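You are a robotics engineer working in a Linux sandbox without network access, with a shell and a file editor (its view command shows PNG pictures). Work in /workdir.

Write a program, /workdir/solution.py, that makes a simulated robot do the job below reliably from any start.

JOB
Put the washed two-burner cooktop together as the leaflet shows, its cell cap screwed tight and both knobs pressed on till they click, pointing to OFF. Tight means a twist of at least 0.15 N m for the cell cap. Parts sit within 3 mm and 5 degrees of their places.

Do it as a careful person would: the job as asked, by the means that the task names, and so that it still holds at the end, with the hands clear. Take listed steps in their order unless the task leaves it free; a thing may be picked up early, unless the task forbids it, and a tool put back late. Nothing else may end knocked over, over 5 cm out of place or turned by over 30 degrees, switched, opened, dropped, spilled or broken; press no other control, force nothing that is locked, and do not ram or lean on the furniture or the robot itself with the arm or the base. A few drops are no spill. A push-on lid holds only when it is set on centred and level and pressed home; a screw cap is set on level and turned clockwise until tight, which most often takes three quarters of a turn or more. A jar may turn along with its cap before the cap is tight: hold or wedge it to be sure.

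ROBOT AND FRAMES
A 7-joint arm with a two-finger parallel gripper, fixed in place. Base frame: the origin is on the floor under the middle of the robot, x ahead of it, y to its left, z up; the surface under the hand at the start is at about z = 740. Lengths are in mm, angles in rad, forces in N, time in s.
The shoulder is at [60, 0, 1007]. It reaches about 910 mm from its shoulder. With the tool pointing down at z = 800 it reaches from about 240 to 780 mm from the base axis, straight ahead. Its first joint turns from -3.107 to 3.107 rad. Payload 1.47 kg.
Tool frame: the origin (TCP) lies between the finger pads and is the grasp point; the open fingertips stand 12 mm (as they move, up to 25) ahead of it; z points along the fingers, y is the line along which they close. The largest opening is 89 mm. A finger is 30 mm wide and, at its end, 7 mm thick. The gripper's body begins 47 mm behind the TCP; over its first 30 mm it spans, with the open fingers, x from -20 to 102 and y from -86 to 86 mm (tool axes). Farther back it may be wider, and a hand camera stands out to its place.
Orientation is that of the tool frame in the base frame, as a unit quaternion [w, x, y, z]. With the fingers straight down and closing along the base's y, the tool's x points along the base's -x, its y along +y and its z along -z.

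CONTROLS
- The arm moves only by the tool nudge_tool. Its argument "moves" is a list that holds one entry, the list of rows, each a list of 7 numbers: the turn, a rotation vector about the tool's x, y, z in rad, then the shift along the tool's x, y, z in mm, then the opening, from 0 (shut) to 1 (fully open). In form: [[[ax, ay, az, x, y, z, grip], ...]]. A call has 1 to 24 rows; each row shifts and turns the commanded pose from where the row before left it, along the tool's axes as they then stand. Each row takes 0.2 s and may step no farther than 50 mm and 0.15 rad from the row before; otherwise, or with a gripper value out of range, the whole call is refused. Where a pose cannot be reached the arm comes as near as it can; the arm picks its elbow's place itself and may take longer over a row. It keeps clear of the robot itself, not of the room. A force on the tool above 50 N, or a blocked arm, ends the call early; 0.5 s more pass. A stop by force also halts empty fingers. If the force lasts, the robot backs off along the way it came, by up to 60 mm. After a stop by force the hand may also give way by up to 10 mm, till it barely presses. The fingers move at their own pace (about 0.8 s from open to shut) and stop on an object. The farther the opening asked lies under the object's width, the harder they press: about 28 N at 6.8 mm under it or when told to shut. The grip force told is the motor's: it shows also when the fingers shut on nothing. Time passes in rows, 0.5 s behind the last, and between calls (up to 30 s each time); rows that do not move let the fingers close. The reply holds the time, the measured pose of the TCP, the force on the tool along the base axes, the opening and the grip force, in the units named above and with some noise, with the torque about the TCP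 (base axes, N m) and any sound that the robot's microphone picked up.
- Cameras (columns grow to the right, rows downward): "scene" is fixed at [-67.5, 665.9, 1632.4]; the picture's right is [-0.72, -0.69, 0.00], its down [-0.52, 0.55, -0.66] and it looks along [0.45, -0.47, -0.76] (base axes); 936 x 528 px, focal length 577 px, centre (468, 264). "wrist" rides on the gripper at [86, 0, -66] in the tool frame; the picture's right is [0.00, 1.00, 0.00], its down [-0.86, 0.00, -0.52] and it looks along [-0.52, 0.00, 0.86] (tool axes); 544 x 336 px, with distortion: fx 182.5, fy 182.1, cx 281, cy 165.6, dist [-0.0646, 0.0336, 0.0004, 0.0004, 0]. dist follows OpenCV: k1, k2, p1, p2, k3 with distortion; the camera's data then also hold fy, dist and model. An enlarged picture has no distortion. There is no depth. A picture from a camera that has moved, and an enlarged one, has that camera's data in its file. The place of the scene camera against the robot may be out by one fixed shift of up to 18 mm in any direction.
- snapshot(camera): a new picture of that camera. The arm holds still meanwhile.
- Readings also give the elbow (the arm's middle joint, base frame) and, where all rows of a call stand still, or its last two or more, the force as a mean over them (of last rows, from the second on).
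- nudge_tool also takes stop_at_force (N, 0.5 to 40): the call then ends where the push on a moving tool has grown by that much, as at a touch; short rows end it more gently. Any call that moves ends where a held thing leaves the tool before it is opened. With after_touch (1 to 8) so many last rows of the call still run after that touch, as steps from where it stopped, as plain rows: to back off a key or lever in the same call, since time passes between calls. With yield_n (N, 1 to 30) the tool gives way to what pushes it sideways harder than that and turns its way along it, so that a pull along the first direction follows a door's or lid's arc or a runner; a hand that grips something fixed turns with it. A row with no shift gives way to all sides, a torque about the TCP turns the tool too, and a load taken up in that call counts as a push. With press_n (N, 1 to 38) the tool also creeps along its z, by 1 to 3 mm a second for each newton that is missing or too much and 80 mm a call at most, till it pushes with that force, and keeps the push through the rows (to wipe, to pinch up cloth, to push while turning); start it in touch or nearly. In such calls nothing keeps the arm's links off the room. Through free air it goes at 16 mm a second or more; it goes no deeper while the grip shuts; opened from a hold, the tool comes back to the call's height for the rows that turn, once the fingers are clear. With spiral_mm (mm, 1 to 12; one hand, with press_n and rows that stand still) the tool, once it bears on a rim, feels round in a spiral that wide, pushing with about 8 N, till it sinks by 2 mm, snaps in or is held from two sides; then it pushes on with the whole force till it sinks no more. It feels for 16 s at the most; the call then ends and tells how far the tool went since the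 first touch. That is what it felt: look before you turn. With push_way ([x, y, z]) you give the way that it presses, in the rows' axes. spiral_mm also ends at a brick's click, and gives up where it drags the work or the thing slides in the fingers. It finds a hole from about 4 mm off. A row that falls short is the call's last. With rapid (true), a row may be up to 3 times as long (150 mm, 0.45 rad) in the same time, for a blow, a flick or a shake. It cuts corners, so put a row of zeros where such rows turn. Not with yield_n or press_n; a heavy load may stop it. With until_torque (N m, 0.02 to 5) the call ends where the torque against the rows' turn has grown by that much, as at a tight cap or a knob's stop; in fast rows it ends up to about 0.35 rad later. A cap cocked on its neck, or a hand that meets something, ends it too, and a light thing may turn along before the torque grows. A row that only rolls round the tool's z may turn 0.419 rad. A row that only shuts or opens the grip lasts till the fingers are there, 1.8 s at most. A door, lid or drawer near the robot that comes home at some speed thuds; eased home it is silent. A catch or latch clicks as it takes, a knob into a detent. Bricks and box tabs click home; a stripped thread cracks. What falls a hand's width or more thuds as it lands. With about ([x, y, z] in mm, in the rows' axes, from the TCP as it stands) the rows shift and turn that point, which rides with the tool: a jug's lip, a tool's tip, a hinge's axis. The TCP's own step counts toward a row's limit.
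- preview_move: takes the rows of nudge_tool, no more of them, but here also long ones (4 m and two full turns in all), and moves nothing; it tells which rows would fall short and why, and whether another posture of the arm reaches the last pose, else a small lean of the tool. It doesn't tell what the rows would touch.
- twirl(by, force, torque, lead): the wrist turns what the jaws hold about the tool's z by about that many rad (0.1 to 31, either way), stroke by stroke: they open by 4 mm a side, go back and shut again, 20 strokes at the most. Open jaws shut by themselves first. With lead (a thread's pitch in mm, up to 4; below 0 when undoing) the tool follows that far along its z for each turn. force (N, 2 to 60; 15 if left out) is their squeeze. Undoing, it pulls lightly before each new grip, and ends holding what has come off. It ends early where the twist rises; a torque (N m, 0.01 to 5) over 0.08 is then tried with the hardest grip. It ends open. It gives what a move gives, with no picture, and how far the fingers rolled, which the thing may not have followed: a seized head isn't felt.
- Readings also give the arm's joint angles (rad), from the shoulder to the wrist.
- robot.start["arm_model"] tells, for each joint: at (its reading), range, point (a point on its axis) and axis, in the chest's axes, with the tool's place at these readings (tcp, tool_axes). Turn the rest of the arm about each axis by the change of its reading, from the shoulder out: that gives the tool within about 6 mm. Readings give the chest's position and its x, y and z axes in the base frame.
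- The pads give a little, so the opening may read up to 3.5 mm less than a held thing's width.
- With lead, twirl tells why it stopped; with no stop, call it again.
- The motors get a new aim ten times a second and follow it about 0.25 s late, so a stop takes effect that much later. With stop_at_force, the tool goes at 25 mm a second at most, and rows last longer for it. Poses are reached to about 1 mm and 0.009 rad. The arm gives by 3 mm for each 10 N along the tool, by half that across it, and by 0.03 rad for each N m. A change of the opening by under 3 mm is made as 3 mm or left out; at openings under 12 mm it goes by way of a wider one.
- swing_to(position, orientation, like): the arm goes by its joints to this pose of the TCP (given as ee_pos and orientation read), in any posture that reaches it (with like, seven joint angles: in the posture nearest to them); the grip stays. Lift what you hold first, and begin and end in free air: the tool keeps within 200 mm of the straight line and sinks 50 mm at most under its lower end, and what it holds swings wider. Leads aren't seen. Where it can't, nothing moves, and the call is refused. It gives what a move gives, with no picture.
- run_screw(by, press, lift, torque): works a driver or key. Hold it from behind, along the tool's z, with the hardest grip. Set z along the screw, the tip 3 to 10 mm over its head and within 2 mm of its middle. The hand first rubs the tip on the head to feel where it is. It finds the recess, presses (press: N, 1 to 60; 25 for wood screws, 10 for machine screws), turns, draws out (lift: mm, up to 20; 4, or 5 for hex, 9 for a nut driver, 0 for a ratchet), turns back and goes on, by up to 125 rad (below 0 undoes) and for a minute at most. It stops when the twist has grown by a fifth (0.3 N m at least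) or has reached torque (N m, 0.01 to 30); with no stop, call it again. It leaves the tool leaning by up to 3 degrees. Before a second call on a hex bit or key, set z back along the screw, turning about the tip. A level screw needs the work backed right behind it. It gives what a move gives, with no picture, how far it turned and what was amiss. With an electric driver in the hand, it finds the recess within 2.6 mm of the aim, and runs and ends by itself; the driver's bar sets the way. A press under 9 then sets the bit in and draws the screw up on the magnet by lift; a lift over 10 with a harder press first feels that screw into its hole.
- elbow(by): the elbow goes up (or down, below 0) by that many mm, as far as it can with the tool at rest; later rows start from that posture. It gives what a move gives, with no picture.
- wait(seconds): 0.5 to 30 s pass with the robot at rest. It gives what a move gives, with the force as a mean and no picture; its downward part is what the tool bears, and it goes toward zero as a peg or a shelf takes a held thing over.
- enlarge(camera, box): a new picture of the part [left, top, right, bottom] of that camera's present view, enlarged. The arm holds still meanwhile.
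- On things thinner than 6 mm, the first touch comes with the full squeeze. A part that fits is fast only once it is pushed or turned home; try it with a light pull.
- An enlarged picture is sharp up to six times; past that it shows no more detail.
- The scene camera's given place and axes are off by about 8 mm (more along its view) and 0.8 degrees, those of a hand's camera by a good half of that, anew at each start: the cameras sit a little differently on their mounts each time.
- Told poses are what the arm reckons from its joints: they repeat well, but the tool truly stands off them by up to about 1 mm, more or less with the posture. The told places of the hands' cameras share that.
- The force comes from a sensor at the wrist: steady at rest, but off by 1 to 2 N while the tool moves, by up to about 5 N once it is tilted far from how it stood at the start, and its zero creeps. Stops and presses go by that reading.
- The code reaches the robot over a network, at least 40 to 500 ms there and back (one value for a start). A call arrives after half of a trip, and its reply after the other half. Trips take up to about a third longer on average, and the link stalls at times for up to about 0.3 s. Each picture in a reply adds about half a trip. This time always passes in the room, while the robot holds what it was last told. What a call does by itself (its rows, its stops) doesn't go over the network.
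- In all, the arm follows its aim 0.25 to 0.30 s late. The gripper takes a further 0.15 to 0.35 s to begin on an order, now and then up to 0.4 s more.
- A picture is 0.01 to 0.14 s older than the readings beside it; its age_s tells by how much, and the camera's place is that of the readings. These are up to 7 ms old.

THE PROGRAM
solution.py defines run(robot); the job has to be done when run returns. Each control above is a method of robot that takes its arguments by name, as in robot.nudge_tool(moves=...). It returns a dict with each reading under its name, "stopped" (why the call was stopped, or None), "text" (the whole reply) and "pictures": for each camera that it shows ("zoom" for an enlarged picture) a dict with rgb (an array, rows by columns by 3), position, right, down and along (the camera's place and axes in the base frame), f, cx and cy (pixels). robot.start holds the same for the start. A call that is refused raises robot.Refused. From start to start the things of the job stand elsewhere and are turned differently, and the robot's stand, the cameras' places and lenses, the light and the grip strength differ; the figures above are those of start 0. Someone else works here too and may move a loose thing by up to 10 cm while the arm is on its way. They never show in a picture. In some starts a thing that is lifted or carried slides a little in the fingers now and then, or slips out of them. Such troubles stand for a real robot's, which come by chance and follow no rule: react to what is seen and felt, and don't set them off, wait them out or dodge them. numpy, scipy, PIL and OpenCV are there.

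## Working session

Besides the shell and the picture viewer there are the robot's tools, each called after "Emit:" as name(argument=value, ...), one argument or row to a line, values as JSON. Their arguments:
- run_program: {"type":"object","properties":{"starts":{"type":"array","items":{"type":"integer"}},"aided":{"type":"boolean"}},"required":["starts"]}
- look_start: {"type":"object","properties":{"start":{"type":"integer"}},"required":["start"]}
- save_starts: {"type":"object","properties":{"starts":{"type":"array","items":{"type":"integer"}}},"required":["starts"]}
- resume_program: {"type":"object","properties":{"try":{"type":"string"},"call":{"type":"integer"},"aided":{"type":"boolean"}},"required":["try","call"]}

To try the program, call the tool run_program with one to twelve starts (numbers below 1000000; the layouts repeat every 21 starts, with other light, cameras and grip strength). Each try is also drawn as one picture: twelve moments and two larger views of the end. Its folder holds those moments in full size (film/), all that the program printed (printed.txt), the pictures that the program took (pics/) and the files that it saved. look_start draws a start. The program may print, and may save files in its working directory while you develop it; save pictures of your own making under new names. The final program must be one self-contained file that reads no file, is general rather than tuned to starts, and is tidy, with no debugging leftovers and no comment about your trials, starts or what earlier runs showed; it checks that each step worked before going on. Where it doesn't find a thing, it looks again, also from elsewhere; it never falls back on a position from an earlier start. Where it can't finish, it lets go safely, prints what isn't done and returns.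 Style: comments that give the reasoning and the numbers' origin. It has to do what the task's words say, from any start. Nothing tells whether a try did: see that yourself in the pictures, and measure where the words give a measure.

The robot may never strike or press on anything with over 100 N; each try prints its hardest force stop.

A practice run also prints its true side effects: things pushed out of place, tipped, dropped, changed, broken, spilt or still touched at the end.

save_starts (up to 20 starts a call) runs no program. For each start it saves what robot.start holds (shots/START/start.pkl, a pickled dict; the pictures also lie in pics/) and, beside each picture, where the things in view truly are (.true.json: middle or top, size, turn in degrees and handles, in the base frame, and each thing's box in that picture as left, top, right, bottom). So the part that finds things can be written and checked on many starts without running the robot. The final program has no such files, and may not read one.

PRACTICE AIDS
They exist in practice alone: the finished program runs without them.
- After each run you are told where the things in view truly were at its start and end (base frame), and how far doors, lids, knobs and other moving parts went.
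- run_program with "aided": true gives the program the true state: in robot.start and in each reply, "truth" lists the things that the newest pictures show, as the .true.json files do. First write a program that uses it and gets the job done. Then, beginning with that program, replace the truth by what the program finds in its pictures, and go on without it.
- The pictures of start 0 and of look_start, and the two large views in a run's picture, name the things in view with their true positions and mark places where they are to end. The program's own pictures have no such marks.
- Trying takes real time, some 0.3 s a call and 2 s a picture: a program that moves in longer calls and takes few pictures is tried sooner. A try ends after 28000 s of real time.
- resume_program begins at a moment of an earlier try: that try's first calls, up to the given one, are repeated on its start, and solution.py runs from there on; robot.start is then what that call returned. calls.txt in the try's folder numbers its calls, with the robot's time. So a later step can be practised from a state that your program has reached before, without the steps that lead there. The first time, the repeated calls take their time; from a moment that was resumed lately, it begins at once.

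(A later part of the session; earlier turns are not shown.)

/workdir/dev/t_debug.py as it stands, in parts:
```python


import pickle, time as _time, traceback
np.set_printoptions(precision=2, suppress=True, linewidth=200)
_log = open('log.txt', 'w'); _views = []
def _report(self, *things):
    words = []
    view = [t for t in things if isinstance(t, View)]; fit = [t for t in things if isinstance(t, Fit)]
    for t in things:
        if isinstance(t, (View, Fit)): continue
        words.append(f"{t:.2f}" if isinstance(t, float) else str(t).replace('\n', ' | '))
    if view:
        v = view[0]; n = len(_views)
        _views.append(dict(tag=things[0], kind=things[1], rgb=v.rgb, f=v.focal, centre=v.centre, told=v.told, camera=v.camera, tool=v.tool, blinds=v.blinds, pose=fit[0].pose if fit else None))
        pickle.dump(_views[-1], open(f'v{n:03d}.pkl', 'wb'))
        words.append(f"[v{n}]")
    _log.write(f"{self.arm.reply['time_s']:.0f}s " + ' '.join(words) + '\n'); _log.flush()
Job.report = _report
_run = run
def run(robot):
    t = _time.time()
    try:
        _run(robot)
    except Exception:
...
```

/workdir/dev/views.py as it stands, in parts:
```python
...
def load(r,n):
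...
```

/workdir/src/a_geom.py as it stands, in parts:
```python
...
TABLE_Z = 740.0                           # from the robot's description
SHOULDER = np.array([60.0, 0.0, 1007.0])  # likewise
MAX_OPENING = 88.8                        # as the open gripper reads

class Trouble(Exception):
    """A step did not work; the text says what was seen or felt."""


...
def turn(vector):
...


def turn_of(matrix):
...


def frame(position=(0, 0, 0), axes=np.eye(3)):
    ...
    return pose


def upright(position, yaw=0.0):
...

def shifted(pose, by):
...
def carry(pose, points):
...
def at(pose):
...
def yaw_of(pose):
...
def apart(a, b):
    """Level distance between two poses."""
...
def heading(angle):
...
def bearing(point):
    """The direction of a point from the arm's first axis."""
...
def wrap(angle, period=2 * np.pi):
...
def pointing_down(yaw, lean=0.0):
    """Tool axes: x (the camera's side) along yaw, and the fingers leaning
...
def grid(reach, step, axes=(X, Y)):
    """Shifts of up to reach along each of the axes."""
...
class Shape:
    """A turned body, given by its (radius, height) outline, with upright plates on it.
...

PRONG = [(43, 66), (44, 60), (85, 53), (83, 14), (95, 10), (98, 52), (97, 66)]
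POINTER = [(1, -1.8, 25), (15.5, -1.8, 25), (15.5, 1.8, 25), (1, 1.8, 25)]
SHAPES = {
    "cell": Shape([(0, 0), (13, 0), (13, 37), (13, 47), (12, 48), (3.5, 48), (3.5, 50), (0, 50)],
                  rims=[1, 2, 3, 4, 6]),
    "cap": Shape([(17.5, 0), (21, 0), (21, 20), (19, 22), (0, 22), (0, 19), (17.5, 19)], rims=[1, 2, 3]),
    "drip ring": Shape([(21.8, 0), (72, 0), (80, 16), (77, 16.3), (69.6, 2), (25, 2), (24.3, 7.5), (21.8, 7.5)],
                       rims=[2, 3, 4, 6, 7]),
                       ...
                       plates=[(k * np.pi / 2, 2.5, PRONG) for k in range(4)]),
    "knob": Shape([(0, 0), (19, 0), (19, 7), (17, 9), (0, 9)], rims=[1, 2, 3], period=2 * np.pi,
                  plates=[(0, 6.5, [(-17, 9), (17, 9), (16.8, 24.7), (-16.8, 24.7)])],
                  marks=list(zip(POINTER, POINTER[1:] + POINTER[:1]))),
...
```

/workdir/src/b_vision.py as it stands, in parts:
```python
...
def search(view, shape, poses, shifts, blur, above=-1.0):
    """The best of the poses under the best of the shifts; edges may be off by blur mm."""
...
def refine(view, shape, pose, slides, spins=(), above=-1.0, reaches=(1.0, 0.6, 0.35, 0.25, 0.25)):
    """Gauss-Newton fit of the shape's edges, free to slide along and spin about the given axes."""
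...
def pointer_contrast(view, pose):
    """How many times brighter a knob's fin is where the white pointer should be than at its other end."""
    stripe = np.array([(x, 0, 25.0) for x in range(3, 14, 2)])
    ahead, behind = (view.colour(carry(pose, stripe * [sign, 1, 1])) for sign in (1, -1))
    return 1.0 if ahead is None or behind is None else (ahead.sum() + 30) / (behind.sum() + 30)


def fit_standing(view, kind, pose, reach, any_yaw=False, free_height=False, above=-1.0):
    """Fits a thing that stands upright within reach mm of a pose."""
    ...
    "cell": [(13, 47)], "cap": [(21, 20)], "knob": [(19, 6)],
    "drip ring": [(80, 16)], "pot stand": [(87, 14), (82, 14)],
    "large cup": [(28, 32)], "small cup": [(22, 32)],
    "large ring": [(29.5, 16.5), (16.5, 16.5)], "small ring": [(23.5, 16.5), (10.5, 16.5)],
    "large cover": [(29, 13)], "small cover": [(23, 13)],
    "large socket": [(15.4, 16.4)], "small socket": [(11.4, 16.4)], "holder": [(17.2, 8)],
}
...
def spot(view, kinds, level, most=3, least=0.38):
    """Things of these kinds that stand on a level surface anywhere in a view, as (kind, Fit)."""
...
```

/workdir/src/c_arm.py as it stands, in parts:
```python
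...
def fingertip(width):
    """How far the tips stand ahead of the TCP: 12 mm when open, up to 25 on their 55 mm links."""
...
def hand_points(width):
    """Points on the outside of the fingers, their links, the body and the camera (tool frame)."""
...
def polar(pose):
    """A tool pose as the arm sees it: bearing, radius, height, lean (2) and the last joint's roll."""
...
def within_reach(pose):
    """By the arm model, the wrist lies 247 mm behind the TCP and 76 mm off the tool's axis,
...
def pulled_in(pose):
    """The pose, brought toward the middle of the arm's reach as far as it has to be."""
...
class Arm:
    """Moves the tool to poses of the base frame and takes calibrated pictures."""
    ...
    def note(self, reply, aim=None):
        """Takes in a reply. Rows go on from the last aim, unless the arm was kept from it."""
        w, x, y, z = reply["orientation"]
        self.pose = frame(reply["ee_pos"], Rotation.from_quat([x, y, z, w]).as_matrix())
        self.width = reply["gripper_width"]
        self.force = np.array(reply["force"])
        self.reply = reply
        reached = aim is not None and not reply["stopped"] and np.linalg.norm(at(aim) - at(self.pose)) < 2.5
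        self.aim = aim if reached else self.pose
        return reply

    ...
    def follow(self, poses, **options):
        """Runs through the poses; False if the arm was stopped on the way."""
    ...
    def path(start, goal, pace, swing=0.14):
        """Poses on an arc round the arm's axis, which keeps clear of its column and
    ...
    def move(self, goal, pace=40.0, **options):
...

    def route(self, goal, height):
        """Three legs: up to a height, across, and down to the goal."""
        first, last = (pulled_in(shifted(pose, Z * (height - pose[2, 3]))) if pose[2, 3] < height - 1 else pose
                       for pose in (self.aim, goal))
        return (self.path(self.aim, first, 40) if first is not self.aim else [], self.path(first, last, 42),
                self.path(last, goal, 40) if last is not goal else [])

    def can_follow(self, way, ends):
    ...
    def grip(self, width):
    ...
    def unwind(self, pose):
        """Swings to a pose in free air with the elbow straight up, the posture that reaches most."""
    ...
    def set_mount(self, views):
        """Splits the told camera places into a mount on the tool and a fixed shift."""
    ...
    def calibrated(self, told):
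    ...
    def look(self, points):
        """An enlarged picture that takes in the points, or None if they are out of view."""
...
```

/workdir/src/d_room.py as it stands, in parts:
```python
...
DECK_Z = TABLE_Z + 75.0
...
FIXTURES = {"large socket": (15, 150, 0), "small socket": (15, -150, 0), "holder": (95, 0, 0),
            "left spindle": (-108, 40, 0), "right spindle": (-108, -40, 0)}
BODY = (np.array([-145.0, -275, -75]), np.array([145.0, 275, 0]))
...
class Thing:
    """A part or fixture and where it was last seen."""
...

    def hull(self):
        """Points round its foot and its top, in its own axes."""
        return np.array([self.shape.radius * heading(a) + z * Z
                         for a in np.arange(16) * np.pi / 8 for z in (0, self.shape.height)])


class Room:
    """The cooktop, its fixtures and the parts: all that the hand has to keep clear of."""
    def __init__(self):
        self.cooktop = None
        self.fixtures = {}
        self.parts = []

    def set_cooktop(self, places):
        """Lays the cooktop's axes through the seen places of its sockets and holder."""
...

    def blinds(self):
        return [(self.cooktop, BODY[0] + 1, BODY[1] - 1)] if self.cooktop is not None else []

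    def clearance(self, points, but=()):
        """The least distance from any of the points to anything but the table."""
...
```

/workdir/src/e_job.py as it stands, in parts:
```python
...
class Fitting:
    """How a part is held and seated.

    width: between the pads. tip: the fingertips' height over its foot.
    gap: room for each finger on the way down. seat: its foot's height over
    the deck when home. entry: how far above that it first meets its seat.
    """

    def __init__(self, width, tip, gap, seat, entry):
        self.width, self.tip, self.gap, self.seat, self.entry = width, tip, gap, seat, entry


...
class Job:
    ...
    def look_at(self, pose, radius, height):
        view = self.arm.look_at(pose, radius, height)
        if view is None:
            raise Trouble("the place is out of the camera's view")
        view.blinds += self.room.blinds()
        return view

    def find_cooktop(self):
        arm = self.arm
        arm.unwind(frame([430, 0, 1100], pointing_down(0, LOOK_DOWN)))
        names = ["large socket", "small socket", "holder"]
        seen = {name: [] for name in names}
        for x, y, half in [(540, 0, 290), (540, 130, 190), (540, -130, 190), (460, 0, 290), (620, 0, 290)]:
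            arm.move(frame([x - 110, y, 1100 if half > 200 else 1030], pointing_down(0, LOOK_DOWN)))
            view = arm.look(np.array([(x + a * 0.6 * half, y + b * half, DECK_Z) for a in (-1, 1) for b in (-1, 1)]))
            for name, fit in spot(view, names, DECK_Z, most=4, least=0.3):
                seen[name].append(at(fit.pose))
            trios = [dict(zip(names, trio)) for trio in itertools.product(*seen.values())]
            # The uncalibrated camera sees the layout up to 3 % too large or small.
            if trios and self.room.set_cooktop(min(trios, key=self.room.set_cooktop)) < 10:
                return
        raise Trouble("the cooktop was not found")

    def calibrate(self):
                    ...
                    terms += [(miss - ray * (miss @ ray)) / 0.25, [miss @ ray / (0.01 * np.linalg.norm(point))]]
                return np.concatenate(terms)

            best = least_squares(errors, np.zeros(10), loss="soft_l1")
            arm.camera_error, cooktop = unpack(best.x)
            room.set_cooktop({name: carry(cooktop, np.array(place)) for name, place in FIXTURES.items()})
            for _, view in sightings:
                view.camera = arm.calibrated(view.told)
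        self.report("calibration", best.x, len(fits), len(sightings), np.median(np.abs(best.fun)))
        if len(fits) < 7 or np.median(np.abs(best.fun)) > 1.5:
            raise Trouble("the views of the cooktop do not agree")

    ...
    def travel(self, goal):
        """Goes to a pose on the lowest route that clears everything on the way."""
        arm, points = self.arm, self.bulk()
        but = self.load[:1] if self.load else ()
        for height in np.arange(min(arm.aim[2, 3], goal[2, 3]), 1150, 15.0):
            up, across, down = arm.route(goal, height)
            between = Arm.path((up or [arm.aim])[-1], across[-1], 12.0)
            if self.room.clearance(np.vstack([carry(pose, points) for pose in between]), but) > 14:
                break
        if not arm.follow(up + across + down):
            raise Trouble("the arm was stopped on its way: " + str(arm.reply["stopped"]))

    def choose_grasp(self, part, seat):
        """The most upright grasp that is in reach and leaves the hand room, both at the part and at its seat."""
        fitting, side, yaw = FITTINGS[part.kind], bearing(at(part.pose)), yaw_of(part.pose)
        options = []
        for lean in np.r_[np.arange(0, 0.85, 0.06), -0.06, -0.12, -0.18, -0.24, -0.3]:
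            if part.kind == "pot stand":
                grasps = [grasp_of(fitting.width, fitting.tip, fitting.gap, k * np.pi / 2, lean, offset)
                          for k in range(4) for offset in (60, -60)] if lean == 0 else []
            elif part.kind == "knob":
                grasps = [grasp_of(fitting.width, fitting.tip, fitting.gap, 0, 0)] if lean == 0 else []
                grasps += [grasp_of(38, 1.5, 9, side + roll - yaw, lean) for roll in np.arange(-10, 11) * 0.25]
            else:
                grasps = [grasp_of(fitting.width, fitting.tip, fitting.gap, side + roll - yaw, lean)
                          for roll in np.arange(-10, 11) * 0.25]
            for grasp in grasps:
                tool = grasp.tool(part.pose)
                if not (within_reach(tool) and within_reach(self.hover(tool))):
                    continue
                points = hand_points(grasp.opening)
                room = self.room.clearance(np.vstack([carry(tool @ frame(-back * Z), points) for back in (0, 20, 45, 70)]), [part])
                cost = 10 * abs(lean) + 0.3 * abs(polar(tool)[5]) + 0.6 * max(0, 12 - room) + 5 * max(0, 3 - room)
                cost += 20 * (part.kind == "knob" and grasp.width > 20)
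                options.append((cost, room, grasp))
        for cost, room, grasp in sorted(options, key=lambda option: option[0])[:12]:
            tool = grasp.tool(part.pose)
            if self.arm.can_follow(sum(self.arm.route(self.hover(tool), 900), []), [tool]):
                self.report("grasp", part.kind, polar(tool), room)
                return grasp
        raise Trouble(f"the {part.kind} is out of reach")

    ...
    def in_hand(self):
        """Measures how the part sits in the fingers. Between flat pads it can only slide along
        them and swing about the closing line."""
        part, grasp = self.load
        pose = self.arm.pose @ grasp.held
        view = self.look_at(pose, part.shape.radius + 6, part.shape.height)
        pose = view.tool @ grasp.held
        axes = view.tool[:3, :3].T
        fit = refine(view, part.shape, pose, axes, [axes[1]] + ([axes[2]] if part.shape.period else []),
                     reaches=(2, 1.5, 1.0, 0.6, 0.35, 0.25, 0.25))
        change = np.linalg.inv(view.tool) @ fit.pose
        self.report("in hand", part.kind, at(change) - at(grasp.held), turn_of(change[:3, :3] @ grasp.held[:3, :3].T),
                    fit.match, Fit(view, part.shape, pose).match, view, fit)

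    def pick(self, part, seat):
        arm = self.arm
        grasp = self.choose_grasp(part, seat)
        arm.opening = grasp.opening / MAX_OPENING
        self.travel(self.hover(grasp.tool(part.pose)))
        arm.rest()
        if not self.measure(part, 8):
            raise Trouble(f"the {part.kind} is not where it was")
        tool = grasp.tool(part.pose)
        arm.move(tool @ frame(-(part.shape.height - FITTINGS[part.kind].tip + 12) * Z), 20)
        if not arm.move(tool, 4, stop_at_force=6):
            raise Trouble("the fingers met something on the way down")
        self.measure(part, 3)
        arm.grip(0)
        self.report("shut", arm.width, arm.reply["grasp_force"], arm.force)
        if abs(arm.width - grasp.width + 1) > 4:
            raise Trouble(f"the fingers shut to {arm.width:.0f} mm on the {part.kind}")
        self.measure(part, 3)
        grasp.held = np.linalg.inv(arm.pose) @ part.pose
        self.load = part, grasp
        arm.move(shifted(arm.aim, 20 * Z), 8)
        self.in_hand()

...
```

```bash
cd /workdir && python3 - <<'EOF'
p='/workdir/src/a_geom.py'; s=open(p).read()
s=s.replace("POINTER = [(1, -1.8, 25), (15.5, -1.8, 25), (15.5, 1.8, 25), (1, 1.8, 25)]","POINTER = [(2, -1.7, 25.6), (16.4, -1.7, 25.6), (16.4, 1.7, 25.6), (2, 1.7, 25.6)]")
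s=s.replace('''Shape([(0, 0), (19, 0), (19, 7), (17, 9), (0, 9)], rims=[1, 2, 3], period=2 * np.pi,
                  plates=[(0, 6.5, [(-17, 9), (17, 9), (16.8, 24.7), (-16.8, 24.7)])],''','''Shape([(0, 0), (19, 0.8), (19, 6.6), (17, 8.8), (0, 8.8)], rims=[1, 2, 3], period=2 * np.pi,
                  plates=[(0, 7, [(-17, 8.8), (17, 8.8), (17, 24.4), (-17, 24.4)])],''')
s=s.replace("PRONG = [(43, 66), (44, 60), (85, 53), (83, 14), (95, 10), (98, 52), (97, 66)]","PRONG = [(43, 66), (44, 60), (86, 53), (84, 14), (95.5, 10), (98, 52), (97, 66)]")
s=s.replace('''class Trouble(Exception):
    """A step did not work; the text says what was seen or felt."""
''','''class Trouble(Exception):
    """A step did not work; the text says what was seen or felt."""
''')
open(p,'w').write(s)
p='/workdir/src/b_vision.py'; s=open(p).read()
s=s.replace("(x, 0, 25.0) for x in range(3, 14, 2)","(x, 0, 25.5) for x in range(4, 15, 2)")
open(p,'w').write(s)
p='/workdir/src/d_room.py'; s=open(p).read()
s=s.replace('''    def blinds(self):''','''    def table(self):
        return self.cooktop[2, 3] + BODY[0][2]

    def over_deck(self, point):
        own = carry(np.linalg.inv(self.cooktop), point)
        return bool((np.abs(own[:2]) < BODY[1][:2]).all())

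    def blinds(self):''')
s=s.replace('''    def hull(self):''','''    def overlaps(self, other):
        small, large = sorted((self.shape.radius, other.shape.radius))
        distance = apart(self.pose, other.pose)
        within = {self.kind, other.kind} & {"pot stand", "drip ring"} and distance + small < 80
        return distance < small + large - 6 and not within

    def hull(self):''')
open(p,'w').write(s)
EOF
cat > src/e_eyes.py <<'EOF'


# --------------------------------------------------- finding and measuring

LOOK_DOWN = 0.54  # the lean at which the hand camera looks straight down
# Bearing and radius of the table patches that are searched, each about 380 x 600 mm.
STATIONS = [(0, 270), (0.7, 330), (1.25, 560), (0.85, 700), (0.5, 720),
            (-0.5, 720), (-0.85, 700), (-1.25, 560), (-0.7, 330)]
# Fixture, roll, lean and distance of the tool, and what else is in view from there.
CALIBRATION_VIEWS = [
    ("large socket", 0, 0, 200, ["small socket"]), ("large socket", 0, 0, 60, []),
    ("large socket", 1.3, 0.5, 80, []), ("large socket", 2.7, 0, 60, []),
    ("holder", 1.5, 0, 130, ["small socket"]), ("holder", 0, 0, 55, []),
    ("small socket", -2.7, 0, 60, []), ("small socket", -1.3, 0.5, 80, []), ("small socket", 0, 0, 60, [])]
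PART_COUNTS = {"cell": 1, "cap": 1, "drip ring": 2, "large cup": 1, "small cup": 1, "large ring": 1,
               "small ring": 1, "large cover": 1, "small cover": 1, "pot stand": 2, "knob": 2}
GOOD_MATCH = 0.42  # in close pictures the right shape scores 0.5 to 0.9, a wrong one about 0.3


class Scout:
    """Moves the hand about the room and finds out where things are."""

    def __init__(self, robot):
        self.robot = robot
        self.arm = Arm(robot)
        self.room = Room()
        self.load = None  # (part, grasp) while something is held

    def report(self, *things):  # DEV
        pass  # DEV

    def travel(self, goal):
        """Goes to a pose on the lowest route that clears everything on the way."""
        arm, points, but = self.arm, hand_points(self.arm.width), []
        if self.load:
            part, grasp = self.load
            points, but = np.vstack([points, carry(grasp.held, part.hull())]), [part]
        for height in np.arange(min(arm.aim[2, 3], goal[2, 3]), 1150, 12.0):
            up, across, down = arm.route(goal, height)
            swept = np.vstack([carry(pose, points) for pose in Arm.path((up or [arm.aim])[-1], across[-1], 12.0)])
            # A part may have been moved unseen, so a long way also clears the tallest of them.
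            floor = TABLE_Z + (SHAPES["pot stand"].height + 8) * (apart(arm.aim, goal) > 40)
            if swept[:, 2].min() > floor and self.room.clearance(swept, but) > 12:
                break
        if not arm.follow(up + across + down):
            raise Trouble(f"the arm was stopped on its way ({arm.reply['stopped']})")

    def look_at(self, pose, radius, height):
        view = self.arm.look_at(pose, radius, height)
        if view is None:
            raise Trouble("the place is out of the camera's view")
        view.blinds += self.room.blinds()
        return view

    def find_cooktop(self):
        """Looks for the triangle that the two sockets and the cell holder make."""
        arm = self.arm
        arm.unwind(frame([430, 0, 1100], pointing_down(0, LOOK_DOWN)))
        names = ["large socket", "small socket", "holder"]
        seen = {name: [] for name in names}
        for x, y, half in [(540, 0, 290), (540, 130, 190), (540, -130, 190), (460, 0, 290), (620, 0, 290)]:
            arm.move(frame([x - 110, y, 1100 if half > 200 else 1030], pointing_down(0, LOOK_DOWN)))
            view = arm.look(np.array([(x + a * 0.6 * half, y + b * half, DECK_Z) for a in (-1, 1) for b in (-1, 1)]))
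            for name, fit in spot(view, names, DECK_Z, most=4, least=0.3):
                seen[name].append(at(fit.pose))
            trios = [dict(zip(names, trio)) for trio in itertools.product(*seen.values())]
            # The uncalibrated camera sees the layout up to 3 % too large or small.
            if trios and self.room.set_cooktop(min(trios, key=self.room.set_cooktop)) < 10:
                return
        raise Trouble("the cooktop was not found")

    def calibrate(self):
        """Finds how the camera truly sits on the hand: only with the right pose do views of the
        fixtures from all sides agree. That also fixes the cooktop's place."""
        arm, room = self.arm, self.room
        sightings = []
        for name, roll, lean, distance, also in CALIBRATION_VIEWS:
            target = at(room.fixtures[name].pose) + 10 * Z
            axes = pointing_down(bearing(target) + roll, lean)
            arm.move(frame(target - distance * axes[:, 2], axes))
            arm.rest()
            sightings += [(seen, arm.look_at(room.fixtures[seen].pose, 36, 18)) for seen in [name] + also]
        sightings = [(name, view) for name, view in sightings if view is not None]
        arm.set_mount([view for _, view in sightings])

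        def unpack(values):
            return frame(values[:3], turn(values[3:6] / 100)), room.cooktop @ upright(values[6:9], values[9] / 100)

        def errors(values, points):
            error, cooktop = unpack(values)
            terms = [values[:6] / [8, 8, 8, 1, 1, 1], [(cooktop[2, 3] - DECK_Z) / 0.7]]
            for name, view, point in points:
                camera = shifted(view.told, -arm.camera_shift) @ error
                miss = carry(np.linalg.inv(camera) @ cooktop, FIXTURES[name] + 12 * Z) - point
                ray = point / np.linalg.norm(point)
                # Across the line of sight a fit is good to 0.25 mm, along it to 1 % of the distance.
                terms += [(miss - ray * (miss @ ray)) / 0.25, [miss @ ray / (0.01 * np.linalg.norm(point))]]
            return np.concatenate(terms)

        for reach in (12, 4, 2):
            points = []
            for name, view in sightings:
                view.camera = arm.calibrated(view.told)
                fit = fit_standing(view, name, room.fixtures[name].pose, reach, free_height=True)
                if fit.match > 0.3:
                    points.append((name, view, carry(np.linalg.inv(view.camera), at(fit.pose) + 12 * Z)))
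            best = least_squares(errors, np.zeros(10), args=(points,), loss="soft_l1")
            arm.camera_error, cooktop = unpack(best.x)
            room.set_cooktop({name: carry(cooktop, np.array(place)) for name, place in FIXTURES.items()})
        self.report("calibration", best.x[:6], at(room.cooktop), 100 * yaw_of(room.cooktop), len(points), np.median(np.abs(best.fun)), np.abs(best.fun).max(), arm.camera_shift, at(arm.mount))
        if len(points) < 7 or np.median(np.abs(best.fun)) > 1.5:
            raise Trouble("the views of the cooktop do not agree")

    def scan(self, point, roll=0.0, size=1.0):
        """Looks down on a patch of the table, 380 x 600 mm times size, and on the deck within it."""
        room = self.room
        side, radius = polar(frame(point))[:2]
        # The fingers hide the view on their side, so the patch lies mostly on the camera's.
        radius = max(radius - 100 * size * np.cos(roll), 260)
        pose = frame(SHOULDER * [1, 1, 0] + radius * heading(side) + (TABLE_Z + 460 * size - 110) * Z,
                     pointing_down(side + roll, LOOK_DOWN))
        self.arm.opening = 1.0
        self.travel(pulled_in(pose))
        patch = upright([*point[:2], TABLE_Z], side)
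        view = self.arm.look(carry(patch, size * np.array([(190 * a, 300 * b, 0) for a in (-1, 1) for b in (-1, 1)])))
        if view is None:
            return []
        view.blinds += room.blinds()
        kinds = [kind for kind, count in PART_COUNTS.items() if count > sum(p.fitted for p in room.of_kind(kind))]
        hits = spot(view, kinds, room.table())
        if room.mislaid:
            hits += [(kind, fit) for kind, fit in spot(view, room.mislaid, room.cooktop[2, 3] + 1, most=6)
                     if room.over_deck(at(fit.pose))]
        self.report("scan", "-", point, roll, size, [(k, at(f.pose)[:2].round(), round(f.match, 2)) for k, f in hits], self.arm.reply["elbow"], view)
        return hits

    def stations(self):
        return [SHOULDER + radius * heading(side) for side, radius in STATIONS]

    def survey(self):
        self.room.take_in([hit for point in self.stations() for hit in self.scan(point)])
        self.report("survey", [(p.kind, at(p.pose)[:2].round(1)) for p in self.room.parts])

    def find(self, kind, near=None):
        """A loose part of a kind. If none is known, it is looked for: first round the place
        where one was last, then all over the table, and from both sides."""
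        room = self.room
        searches = [(near, 0, 0.62), (near, 2.7, 0.8), (near, 0, 1.0)] if near is not None else []
        searches += [(point, roll, 1.0) for roll in (2.7, 0) for point in self.stations()]
        for search_from in [None] + searches:
            if search_from:
                room.take_in(self.scan(*search_from))
            loose = [part for part in room.of_kind(kind) if not part.fitted]
            if loose:
                return loose
        raise Trouble(f"no loose {kind} was found")

    def measure(self, thing, reach, above=-1.0):
        """Fits a standing thing in a close picture, and takes over its pose if the fit is good."""
        view = self.look_at(thing.pose, thing.shape.radius + reach + 3, thing.shape.height)
        fit = fit_standing(view, thing.kind, thing.pose, reach, any_yaw=reach > 6, above=above)
        self.report("measure", thing.kind, at(fit.pose), yaw_of(fit.pose), at(fit.pose) - at(thing.pose), fit.match, view, fit)
        good = fit.match > GOOD_MATCH and fit.seen > 0.25
        if good:
            # A turn that leaves it looking the same is none.
            period = thing.shape.period or 1e-6
            thing.pose = upright(at(fit.pose), yaw_of(thing.pose) + wrap(yaw_of(fit.pose) - yaw_of(thing.pose), period))
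        return good
EOF
python3 - <<'EOF'
p='/workdir/src/d_room.py'; s=open(p).read()
s=s.replace('''        self.parts = []
''','''        self.parts = []
        self.mislaid = set()  # kinds of which one has fallen, so that it may lie on the deck
''')
s=s.replace('''    def table(self):''','''    def of_kind(self, kind):
        return [part for part in self.parts if part.kind == kind]

    def take_in(self, hits):
        """Adds the parts that are still missing; where readings of a place differ, the best-backed wins."""
        readings = []
        for kind, fit in sorted(hits, key=lambda hit: -hit[1].evidence):
            thing = Thing(kind, fit.pose)
            if not any(thing.overlaps(other) for other in readings):
                readings.append(thing)
                others = [*self.parts, *self.fixtures.values()]
                if len(self.of_kind(kind)) < PART_COUNTS[kind] and not any(thing.overlaps(t) for t in others):
                    self.parts.append(thing)

    def table(self):''')
open(p,'w').write(s)
EOF
rm src/e_job.py; cat > src/f_job.py <<'EOF'


# --------------------------------------------------------------------- job

class Fitting:
    """How a part is held and seated.

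    width: between the pads. tip: the fingertips' height over its foot.
    gap: room for each finger on the way down. seat: its foot's height over
    the deck when home. entry: how far above that it first meets its seat.
    """

    def __init__(self, width, tip, gap, seat, entry):
        self.width, self.tip, self.gap, self.seat, self.entry = width, tip, gap, seat, entry


FITTINGS = {
    "cell": Fitting(26, 28, 12, -33, 42),
    "cap": Fitting(42, 6, 10, 5.7, 12),
    "drip ring": Fitting(48.6, 2.8, 8, 0, 18),
    "large cup": Fitting(56, 18, 9, 2, 16), "small cup": Fitting(44, 18, 9, 2, 16),
    "large ring": Fitting(60, 7.5, 9, 28, 6), "small ring": Fitting(48, 7.5, 9, 28, 6),
    "large cover": Fitting(58, 7, 9, 39, 6), "small cover": Fitting(46, 7, 9, 39, 6),
    "pot stand": Fitting(5, 46, 12, 0, 17),
    "knob": Fitting(14, 10.5, 10, 1.5, 12.5),
}
STEPS = [("cell", "holder"), ("cap", "holder"),
         ("drip ring", "large socket"), ("drip ring", "small socket"),
         ("large cup", "large socket"), ("small cup", "small socket"),
         ("large ring", "large socket"), ("small ring", "small socket"),
         ("large cover", "large socket"), ("small cover", "small socket"),
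         ("pot stand", "large socket"), ("pot stand", "small socket"),
         ("knob", "left spindle"), ("knob", "right spindle")]


class Grasp:
    """A way to hold a part: `held` is its pose in the tool frame.

    The fingers close level, and lean about their closing line. Leaning ones
    hold by their lower corner, which is set on the part's axis.
    """

    def __init__(self, width, tip, gap, yaw, lean=0.0, offset=0.0):
        self.width, self.opening, self.lean = width, width + 2 * gap, lean
        axes = pointing_down(yaw, lean)
        corner = np.array([-15 * np.sign(lean), 0, fingertip(width)])
        touch = corner * [min(abs(lean) / 0.3, 0.85), 1, 1]
        position = offset * heading(yaw) - (axes @ touch) * [1, 1, 0] + (tip - (axes @ corner)[2]) * Z
        self.held = np.linalg.inv(frame(position, axes))

    def tool(self, part_pose):
        return part_pose @ np.linalg.inv(self.held)


def backed(tool, by=70.0):
    return tool @ frame(-by * Z)


def grasps_for(part):
    """Every grasp worth a thought, each with what it costs over the plain one."""
    fitting = FITTINGS[part.kind]
    plain = (fitting.width, fitting.tip, fitting.gap)
    if part.kind == "pot stand":  # by the middle of a prong
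        return [(0, Grasp(*plain, k * np.pi / 2, 0, offset)) for k in range(4) for offset in (60, -60)]
    outward = bearing(at(part.pose)) - yaw_of(part.pose)
    ways = [(outward + roll, lean) for roll in np.arange(-10, 11) * 0.25 for lean in np.arange(-5, 15) * 0.06]
    if part.kind == "knob":  # by the fin; by the skirt only to bring it where the fin can be had
        return [(0, Grasp(*plain, 0))] + [(20, Grasp(38, 1.5, 9, *way)) for way in ways]
    return [(0, Grasp(*plain, *way)) for way in ways]


class Job(Scout):
    """Picks the parts up and seats them."""

    def __init__(self, robot):
        super().__init__(robot)
        self.vacated = []  # places on the table from which parts were taken

    def choose_grasp(self, part):
        """The most upright grasp that is in reach and leaves the hand room."""
        options = []
        for cost, grasp in grasps_for(part):
            tool = grasp.tool(part.pose)
            if within_reach(tool) and within_reach(backed(tool)):
                options.append([cost + 10 * abs(grasp.lean) + 0.3 * abs(polar(tool)[5]), None, grasp, tool])
        previews = 0
        while options and previews < 15:
            option = min(options, key=lambda option: option[0])
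            _, room, grasp, tool = option
            if room is None:  # worked out only for the front runners
                points = hand_points(grasp.opening)
                option[1] = room = self.room.clearance(
                    np.vstack([carry(backed(tool, by), points) for by in (0, 20, 45, 70)]), [part])
                option[0] += 0.6 * max(0, 12 - room) + 10 * max(0, 3 - room)
                continue
            previews += 1
            if self.arm.can_follow(sum(self.arm.route(backed(tool), 900), []), [tool]):
                self.report("grasp", part.kind, polar(tool), room, previews)
                return grasp
            options = [other for other in options if other is not option]
        raise Trouble(f"the {part.kind} is out of reach")

    def lose_track(self, part, fallen=False):
        self.room.parts.remove(part)
        self.last_place = at(part.pose).copy()
        if fallen:
            self.room.mislaid.add(part.kind)

    def pick(self, part):
        arm = self.arm
        grasp = self.choose_grasp(part)
        arm.opening = grasp.opening / MAX_OPENING
        self.travel(backed(grasp.tool(part.pose)))
        arm.rest()
        if not self.measure(part, 9):
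            self.lose_track(part)
            raise Trouble(f"the {part.kind} is not where it was")
        tool = grasp.tool(part.pose)
        arm.move(backed(tool, 55))
        if not arm.move(tool, 5, stop_at_force=6) and arm.pose[2, 3] > tool[2, 3] + 2.5:
            raise Trouble(f"the fingers met something on the way down to the {part.kind}")
        if not self.measure(part, 5):
            raise Trouble(f"the {part.kind} is not between the fingers")
        arm.settle(grasp.tool(part.pose), 1.0)
        arm.grip(0)
        self.report("shut", arm.width, arm.reply["grasp_force"], arm.force, arm.reply["elbow"])
        if abs(arm.width - grasp.width + 0.5) > 3.5:
            raise Trouble(f"the fingers shut to {arm.width:.0f} mm on the {part.kind}")
        # The fingers have centred it between them.
        planned, grasp.held = grasp.held, np.linalg.inv(arm.pose) @ part.pose
        grasp.held[1, 3] = planned[1, 3]
        self.load = part, grasp
        if not self.room.over_deck(at(part.pose)):
            self.vacated.append(part.pose)
        if not arm.move(shifted(arm.aim, 12 * Z), 6):
            raise Trouble(f"the {part.kind} did not come up freely")

    def holding(self):
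        return abs(self.arm.width - self.load[1].width + 0.5) < 3.5

    def check_hold(self):
        """Measures how the part sits in the fingers. Between flat pads it can only slide along
        them and swing about the closing line."""
        part, grasp = self.load
        if not self.holding():
            raise Trouble(f"the {part.kind} has left the fingers")
        view = self.look_at(self.arm.pose @ grasp.held, part.shape.radius + 12, part.shape.height)
        pose = view.tool @ grasp.held
        axes = view.tool[:3, :3].T
        spins = [axes[1], axes[2]] if part.shape.period else [axes[1]]
        fit = refine(view, part.shape, pose, axes, spins, reaches=(1.5, 1.0, 0.6, 0.35, 0.25, 0.25))
        for swing in (0, -0.08, 0.08, -0.16, 0.16, -0.3, 0.3):
            start = view.tool @ frame(15 * Z, turn(Y * swing)) @ frame(-15 * Z) @ grasp.held
            start = search(view, part.shape, [start], grid(12, 1.0, axes[::2]), 0.7)
            rival = refine(view, part.shape, start, axes, spins, reaches=(2, 1.5, 1.0, 0.6, 0.35, 0.25, 0.25))
            if rival.match > fit.match + 0.03:
                fit = rival
        held = np.linalg.inv(view.tool) @ fit.pose
        self.report("in hand", part.kind, at(held) - at(grasp.held), turn_of(held[:3, :3] @ grasp.held[:3, :3].T), fit.match, self.arm.width, view, fit)
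        if fit.match > GOOD_MATCH:
            grasp.held = held

    def best_turn(self, seat):
        """The seat, turned as far as the part's symmetry lets it to suit the hand."""
        part, grasp = self.load
        body = hand_points(grasp.opening)
        options = []
        for yaw in np.arange(0, 2 * np.pi - 0.01, part.shape.period or 0.2):
            pose = seat @ upright((0, 0, 0), yaw)
            tool = grasp.tool(pose)
            if within_reach(tool) and within_reach(backed(tool)):
                room = self.room.clearance(carry(tool, body[body[:, 2] < -20]), [part])
                options.append((abs(polar(tool)[5]) + 0.5 * max(0, 12 - room), pose))
        if not options:
            raise Trouble(f"the {part.kind} cannot be brought to its place as it is held")
        return min(options, key=lambda option: option[0])[1]

    def let_go(self, pose):
        part, grasp = self.load
        self.arm.grip(grasp.opening)
        part.pose, self.load = pose, None
        self.arm.move(pulled_in(backed(self.arm.aim)), 20)
        self.arm.rest()

    def set_down(self):
        """Stands the held part on a free place of the table, a knob with its pointer outward."""
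        arm = self.arm
        part, grasp = self.load

        def merit(pose):
            others = [thing for thing in self.room.parts if thing is not part]
            room = min([apart(pose, thing.pose) - thing.shape.radius for thing in others] + [200])
            return min(room - part.shape.radius, self.room.clearance(carry(pose, part.hull()), [part]), 50) \
                - abs(polar(pose)[1] - 500) / 8

        place = at(max(self.vacated, key=merit))
        turns = (0, 0.8, -0.8, 1.6, -1.6, 2.4, -2.4) if part.kind == "knob" else (0,)
        for yaw in bearing(place) + np.array(turns):
            pose = upright(place, yaw)
            if part.kind != "knob" or within_reach(grasp.tool(pose)):
                break
        pose = self.best_turn(pose)
        self.travel(grasp.tool(shifted(pose, 25 * Z)))
        arm.rest()
        self.check_hold()
        arm.move(grasp.tool(shifted(pose, 8 * Z)), 5, stop_at_force=5)
        arm.move(grasp.tool(shifted(pose, -3 * Z)), 1.5, stop_at_force=4)
        self.let_go(pose)

    def lower(self, seat, rest):
        """Lowers the held part into its seat, to `rest` mm above home; False if it won't go in."""
        arm = self.arm
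        part, grasp = self.load
        entry = FITTINGS[part.kind].entry
        arm.rest()
        self.check_hold()
        goal = grasp.tool(seat)
        arm.move(shifted(goal, (entry + 2) * Z), 6, stop_at_force=8)
        arm.settle(shifted(goal, (entry + 2) * Z), 0.45)
        self.report("above", at(arm.pose) - at(goal), arm.force)
        arm.move(shifted(arm.aim, (goal[2, 3] + rest - 3 - arm.aim[2, 3]) * Z), 1.5, stop_at_force=7)
        self.report("down", at(arm.pose) - at(goal), arm.force, arm.reply["stopped"])
        if not self.holding():
            raise Trouble(f"the {part.kind} has left the fingers")
        return arm.pose[2, 3] - goal[2, 3] < rest + 2.2

    def place(self, seat):
        arm = self.arm
        part, grasp = self.load
        fitting = FITTINGS[part.kind]
        seat = self.best_turn(seat)
        # The cell sinks below the fingers' reach, so it is let go on the way; a knob stops on its catch.
        rest = {"cell": 22, "knob": 7}.get(part.kind, 0)
        self.travel(grasp.tool(shifted(seat, (fitting.entry + 16) * Z)))
        for shift in [(0, 0), (0, 0), (1, 0), (-1, 0), (0, 1), (0, -1)]:
            if self.lower(shifted(seat, [*shift, 0]), rest):
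                break
            arm.move(shifted(arm.aim, (grasp.tool(seat)[2, 3] + fitting.entry + 12 - arm.aim[2, 3]) * Z), 8)
        else:
            raise Trouble(f"the {part.kind} does not go into its seat")
        if part.kind == "knob":
            self.press(grasp.tool(seat))
        self.let_go(seat)
        if not self.measure(part, 6, above=fitting.entry if part.kind == "cell" else -1.0):
            self.lose_track(part, fallen=True)
            raise Trouble(f"the {part.kind} is not to be seen on its seat")
        if apart(part.pose, seat) > 2.3:
            raise Trouble(f"the {part.kind} sits {apart(part.pose, seat):.1f} mm off its place")
        if part.kind == "cap":
            self.screw(part)
        part.fitted = True

    def press(self, home):
        """Presses a knob on till it clicks. The arm gives 3 mm for each 10 N, so it is aimed past home."""
        for force in (20, 30, 38):
            self.arm.move(shifted(self.arm.aim, (home[2, 3] - 0.4 * force - 2 - self.arm.aim[2, 3]) * Z), 1.0, stop_at_force=force)
            self.report("press", at(self.arm.pose) - at(home), self.arm.force, self.arm.reply["text"].split("\n")[-2:])
            if "heard" in self.arm.reply["text"]:
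                return
        raise Trouble("the knob did not click")

    def screw(self, cap):
        arm = self.arm
        grasp = Grasp(42, 6, 8, bearing(at(cap.pose)) - yaw_of(cap.pose))
        tool = grasp.tool(cap.pose)
        arm.move(backed(tool, 30))
        arm.move(tool, 5, stop_at_force=6)
        reply = arm.note(self.robot.twirl(by=20, force=25, torque=0.3, lead=3))
        self.report("twirl", reply["text"].split("\n")[-4:], [k for k in reply if k not in self.robot.start])
        arm.grip(grasp.opening)
        arm.move(backed(tool), 20)
        arm.rest()
        cap.pose = shifted(cap.pose, -5.7 * Z)
        self.measure(cap, 3)

    def recover(self):
        """After trouble: sets down what is still held, and draws the hand back."""
        arm = self.arm
        arm.rest()
        if self.load and self.holding():
            arm.move(shifted(arm.aim, 25 * Z), 8)
            self.set_down()
            return
        if self.load:
            part, grasp = self.load
            part.pose, self.load = arm.pose @ grasp.held, None
            self.lose_track(part, fallen=True)
        if arm.opening == 0:
            arm.grip(arm.width + 15)
        arm.move(pulled_in(backed(arm.aim)), 20)

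    def install(self, kind, fixture):
        yaw = yaw_of(self.room.cooktop) + (np.pi / 4 if kind == "pot stand" else 0)
        seat = upright(at(self.room.fixtures[fixture].pose) + FITTINGS[kind].seat * Z, yaw)
        self.last_place = None
        for attempts_left in range(6, -1, -1):
            part = min(self.find(kind, self.last_place), key=lambda p: apart(p.pose, seat))
            try:
                self.pick(part)
                if self.load[1].width != FITTINGS[kind].width:
                    self.set_down()
                    self.pick(part)
                self.place(seat)
                return
            except Trouble as trouble:
                self.report("TROUBLE", trouble, self.arm.reply["text"].split("\n")[-2:], at(self.arm.pose), self.arm.width)
                if not attempts_left:
                    raise
                self.recover()


def run(robot):
    job = Job(robot)
    job.find_cooktop()
    job.calibrate()
    job.survey()
    for kind, fixture in STEPS:
        job.install(kind, fixture)
EOF
python3 - <<'EOF'
p='/workdir/src/c_arm.py'; s=open(p).read()
s=s.replace('''    def route(self''','''    def settle(self, goal, within):
        """The joints stop up to 1.5 mm off their aim; this takes out what the readings show of it."""
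        for _ in range(3):
            miss = at(goal) - at(self.pose)
            if np.linalg.norm(miss * [1, 1, 0.5]) < within:
                break
            self.follow([frame(at(self.aim) + 0.8 * miss, goal[:3, :3])] * 2)

    def route(self''')
s=s.replace("np.linalg.norm(at(aim) - at(self.pose)) < 2.5","np.linalg.norm(at(aim) - at(self.pose)) < 3.5")
open(p,'w').write(s)
p='/workdir/dev/t_debug.py'; s=open(p).read()
s=s.replace("Job.report","Scout.report")
open(p,'w').write(s)
EOF
dev/build.sh dev/t_debug.py
```

```text
(no output)
```

Emit:
run_program(
  starts=[3,5,10,14],
)

```text
start 3: the program ran to its end; ended at 673 s after 379 calls; force stops 0; side effects: none; picture: runs/012_start3/film.png
truly, at the start (base frame, mm): drip ring middle [641.0, 529.0, 748.0], turned 104.0 degrees; large burner cup middle [240.0, -3.0, 756.0], turned -3.0 degrees; large flame ring middle [285.0, 262.0, 748.0], turned 103.0 degrees; large flame cover middle [269.0, -159.0, 747.0], turned -97.0 degrees; pot stand middle [360.0, 533.0, 773.0], turned -39.0 degrees; drip ring middle [614.0, -433.0, 748.0], turned 129.0 degrees; small burner cup middle [255.0, 155.0, 756.0], turned 18.0 degrees; small flame ring middle [317.0, 25.0, 748.0], turned 8.0 degrees; small flame cover middle [270.0, 364.0, 747.0], turned -160.0 degrees; pot stand middle [358.0, -335.0, 773.0], turned -60.0 degrees; igniter cell middle [519.0, 716.0, 765.0], turned -174.0 degrees; control knob middle [344.0, 743.0, 753.0], turned 158.0 degrees; control knob middle [448.0, -517.0, 753.0], turned 173.0 degrees; cell cap middle [350.0, -555.0, 751.0], turned -41.0 degrees; two-burner cooktop middle [515.0, 85.0, 786.0], turned -90.0 degrees
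truly, at the end (base frame, mm): drip ring middle [530.0, 250.0, 823.0], turned 89.0 degrees; large burner cup middle [530.0, 250.0, 833.0], turned 31.0 degrees; large flame ring middle [530.0, 251.0, 851.0], turned -16.0 degrees; large flame cover middle [530.0, 251.0, 861.0], turned -28.0 degrees; pot stand middle [530.0, 250.0, 848.0], turned -90.0 degrees; drip ring middle [531.0, -49.0, 823.0], turned 163.0 degrees; small burner cup middle [530.0, -50.0, 833.0], turned -21.0 degrees; small flame ring middle [530.0, -50.0, 851.0], turned 8.0 degrees; small flame cover middle [531.0, -50.0, 861.0], turned 138.0 degrees; pot stand middle [530.0, -50.0, 848.0], turned -90.0 degrees; control knob middle [407.0, 140.0, 829.0], turned -90.0 degrees; control knob middle [407.0, 60.0, 829.0], turned -90.0 degrees; cell cap middle [610.0, 100.0, 826.0], turned 28.0 degrees; two-burner cooktop middle [515.0, 85.0, 786.0], turned -90.0 degrees; leaflet middle [831.0, -32.0, 873.0], turned -72.0 degrees

start 5: the program ran to its end; ended at 635 s after 372 calls; force stops 0; side effects: none; picture: runs/012_start5/film.png
truly, at the start (base frame, mm): drip ring middle [638.0, 333.0, 748.0], turned -64.0 degrees; large burner cup middle [291.0, -221.0, 756.0], turned 15.0 degrees; large flame ring middle [300.0, 44.0, 748.0], turned 86.0 degrees; large flame cover middle [498.0, -460.0, 747.0], turned 90.0 degrees; pot stand middle [308.0, 468.0, 773.0], turned 88.0 degrees; drip ring middle [710.0, -527.0, 748.0], turned -171.0 degrees; small burner cup middle [287.0, -300.0, 756.0], turned 18.0 degrees; small flame ring middle [230.0, -47.0, 748.0], turned 175.0 degrees; small flame cover middle [319.0, 172.0, 747.0], turned 116.0 degrees; pot stand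 middle [297.0, -584.0, 773.0], turned 6.0 degrees; igniter cell middle [458.0, 543.0, 765.0], turned 89.0 degrees; control knob middle [338.0, 323.0, 753.0], turned -91.0 degrees; control knob middle [328.0, -433.0, 753.0], turned -140.0 degrees; cell cap middle [373.0, -725.0, 751.0], turned -114.0 degrees
truly, at the end (base frame, mm): drip ring middle [529.0, 50.0, 823.0], turned -92.0 degrees; large burner cup middle [530.0, 51.0, 833.0], turned 61.0 degrees; large flame ring middle [530.0, 50.0, 851.0], turned -56.0 degrees; large flame cover middle [530.0, 50.0, 861.0], turned 159.0 degrees; pot stand middle [308.0, 468.0, 773.0], turned 88.0 degrees; drip ring middle [529.0, -249.0, 823.0], turned -160.0 degrees; small burner cup middle [530.0, -250.0, 833.0], turned 40.0 degrees; small flame ring middle [531.0, -250.0, 851.0], turned 159.0 degrees; small flame cover middle [531.0, -250.0, 861.0], turned -49.0 degrees; pot stand middle [530.0, 50.0, 848.0], turned 90.0 degrees; control knob middle [338.0, 323.0, 753.0], turned -91.0 degrees; control knob middle [328.0, -433.0, 753.0], turned -140.0 degrees; cell cap middle [610.0, -100.0, 826.0], turned -57.0 degrees
Traceback (most recent call last):
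  File "solution.py", line 1285, in run
    _run(robot)
    ~~~~^^^^^^^
  File "solution.py", line 1262, in run
    job.install(kind, fixture)
    ~~~~~~~~~~~^^^^^^^^^^^^^^^
  File "solution.py", line 1243, in install
    self.pick(part)
    ~~~~~~~~~^^^^^^
  File "solution.py", line 1061, in pick
    raise Trouble(f"the {part.kind} is not where it was")
<run_path>.Trouble: the pot stand is not where it was

start 10: the program ran to its end; ended at 738 s after 421 calls; force stops 0; side effects: none; picture: runs/012_start10/film.png
truly, at the start (base frame, mm): drip ring middle [648.0, 452.0, 748.0], turned -81.0 degrees; large burner cup middle [309.0, -11.0, 756.0], turned 43.0 degrees; large flame ring middle [309.0, 125.0, 748.0], turned -132.0 degrees; large flame cover middle [224.0, -124.0, 747.0], turned -107.0 degrees; pot stand middle [374.0, 449.0, 773.0], turned -93.0 degrees; drip ring middle [674.0, -483.0, 748.0], turned 84.0 degrees; small burner cup middle [304.0, 219.0, 756.0], turned 95.0 degrees; small flame ring middle [319.0, -195.0, 748.0], turned 172.0 degrees; small flame cover middle [210.0, 24.0, 747.0], turned 40.0 degrees; pot stand middle [343.0, -444.0, 773.0], turned -39.0 degrees; igniter cell middle [240.0, 618.0, 765.0], turned 164.0 degrees; control knob middle [458.0, 619.0, 753.0], turned 166.0 degrees; control knob middle [707.0, -299.0, 753.0], turned 19.0 degrees; cell cap middle [295.0, -611.0, 751.0], turned 119.0 degrees; two-burner cooktop middle [515.0, -15.0, 786.0], turned -90.0 degrees; leaflet middle [825.0, -16.0, 873.0], turned -87.0 degrees
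truly, at the end (base frame, mm): drip ring middle [529.0, 151.0, 823.0], turned -97.0 degrees; large burner cup middle [530.0, 151.0, 833.0], turned 43.0 degrees; large flame ring middle [531.0, 151.0, 851.0], turned 75.0 degrees; large flame cover middle [531.0, 150.0, 861.0], turned -49.0 degrees; pot stand middle [530.0, 150.0, 848.0], turned -90.0 degrees; drip ring middle [531.0, -150.0, 823.0], turned 107.0 degrees; small burner cup middle [530.0, -150.0, 833.0], turned 33.0 degrees; small flame ring middle [530.0, -150.0, 851.0], turned -28.0 degrees; small flame cover middle [531.0, -150.0, 861.0], turned 12.0 degrees; pot stand middle [530.0, -150.0, 848.0], turned 0.0 degrees; control knob middle [407.0, -40.0, 829.0], turned -90.0 degrees; control knob middle [407.0, 40.0, 829.0], turned -90.0 degrees; cell cap middle [610.0, 0.0, 826.0], turned -171.0 degrees; two-burner cooktop middle [515.0, -15.0, 786.0], turned -90.0 degrees; leaflet middle [825.0, -16.0, 873.0], turned -87.0 degrees

start 14: the program ran to its end; ended at 362 s after 182 calls; force stops 0; side effects: none; picture: runs/012_start14/film.png
truly, at the start (base frame, mm): drip ring middle [567.0, 412.0, 748.0], turned -179.0 degrees; large burner cup middle [319.0, 27.0, 756.0], turned 111.0 degrees; large flame ring middle [299.0, 222.0, 748.0], turned -69.0 degrees; large flame cover middle [317.0, -227.0, 747.0], turned -94.0 degrees; pot stand middle [332.0, 421.0, 773.0], turned -44.0 degrees; drip ring middle [631.0, -442.0, 748.0], turned -67.0 degrees; small burner cup middle [207.0, -27.0, 756.0], turned 104.0 degrees; small flame ring middle [297.0, -141.0, 748.0], turned -32.0 degrees; small flame cover middle [300.0, 124.0, 747.0], turned -43.0 degrees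; pot stand middle [333.0, -441.0, 773.0], turned -46.0 degrees; igniter cell middle [265.0, 602.0, 765.0], turned -176.0 degrees; control knob middle [507.0, 608.0, 753.0], turned 164.0 degrees; control knob middle [575.0, -607.0, 753.0], turned 47.0 degrees; cell cap middle [351.0, -610.0, 751.0], turned -97.0 degrees
truly, at the end (base frame, mm): drip ring middle [529.0, 151.0, 823.0], turned 165.0 degrees; large burner cup middle [319.0, 27.0, 756.0], turned 111.0 degrees; large flame ring middle [299.0, 222.0, 748.0], turned -69.0 degrees; pot stand middle [332.0, 421.0, 773.0], turned -44.0 degrees; drip ring middle [631.0, -442.0, 748.0], turned -67.0 degrees; small flame ring middle [297.0, -141.0, 748.0], turned -32.0 degrees; small flame cover middle [300.0, 124.0, 747.0], turned -43.0 degrees; pot stand middle [333.0, -441.0, 773.0], turned -46.0 degrees; control knob middle [507.0, 608.0, 753.0], turned 164.0 degrees; control knob middle [575.0, -607.0, 753.0], turned 47.0 degrees; cell cap middle [610.0, 0.0, 826.0], turned -27.0 degrees
Traceback (most recent call last):
  File "solution.py", line 1285, in run
    _run(robot)
    ~~~~^^^^^^^
  File "solution.py", line 1262, in run
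    job.install(kind, fixture)
    ~~~~~~~~~~~^^^^^^^^^^^^^^^
  File "solution.py", line 1243, in install
    self.pick(part)
    ~~~~~~~~~^^^^^^
  File "solution.py", line 1067, in pick
    raise Trouble(f"the {part.kind} is not between the fingers")
<run_path>.Trouble: the drip ring is not between the fingers
```

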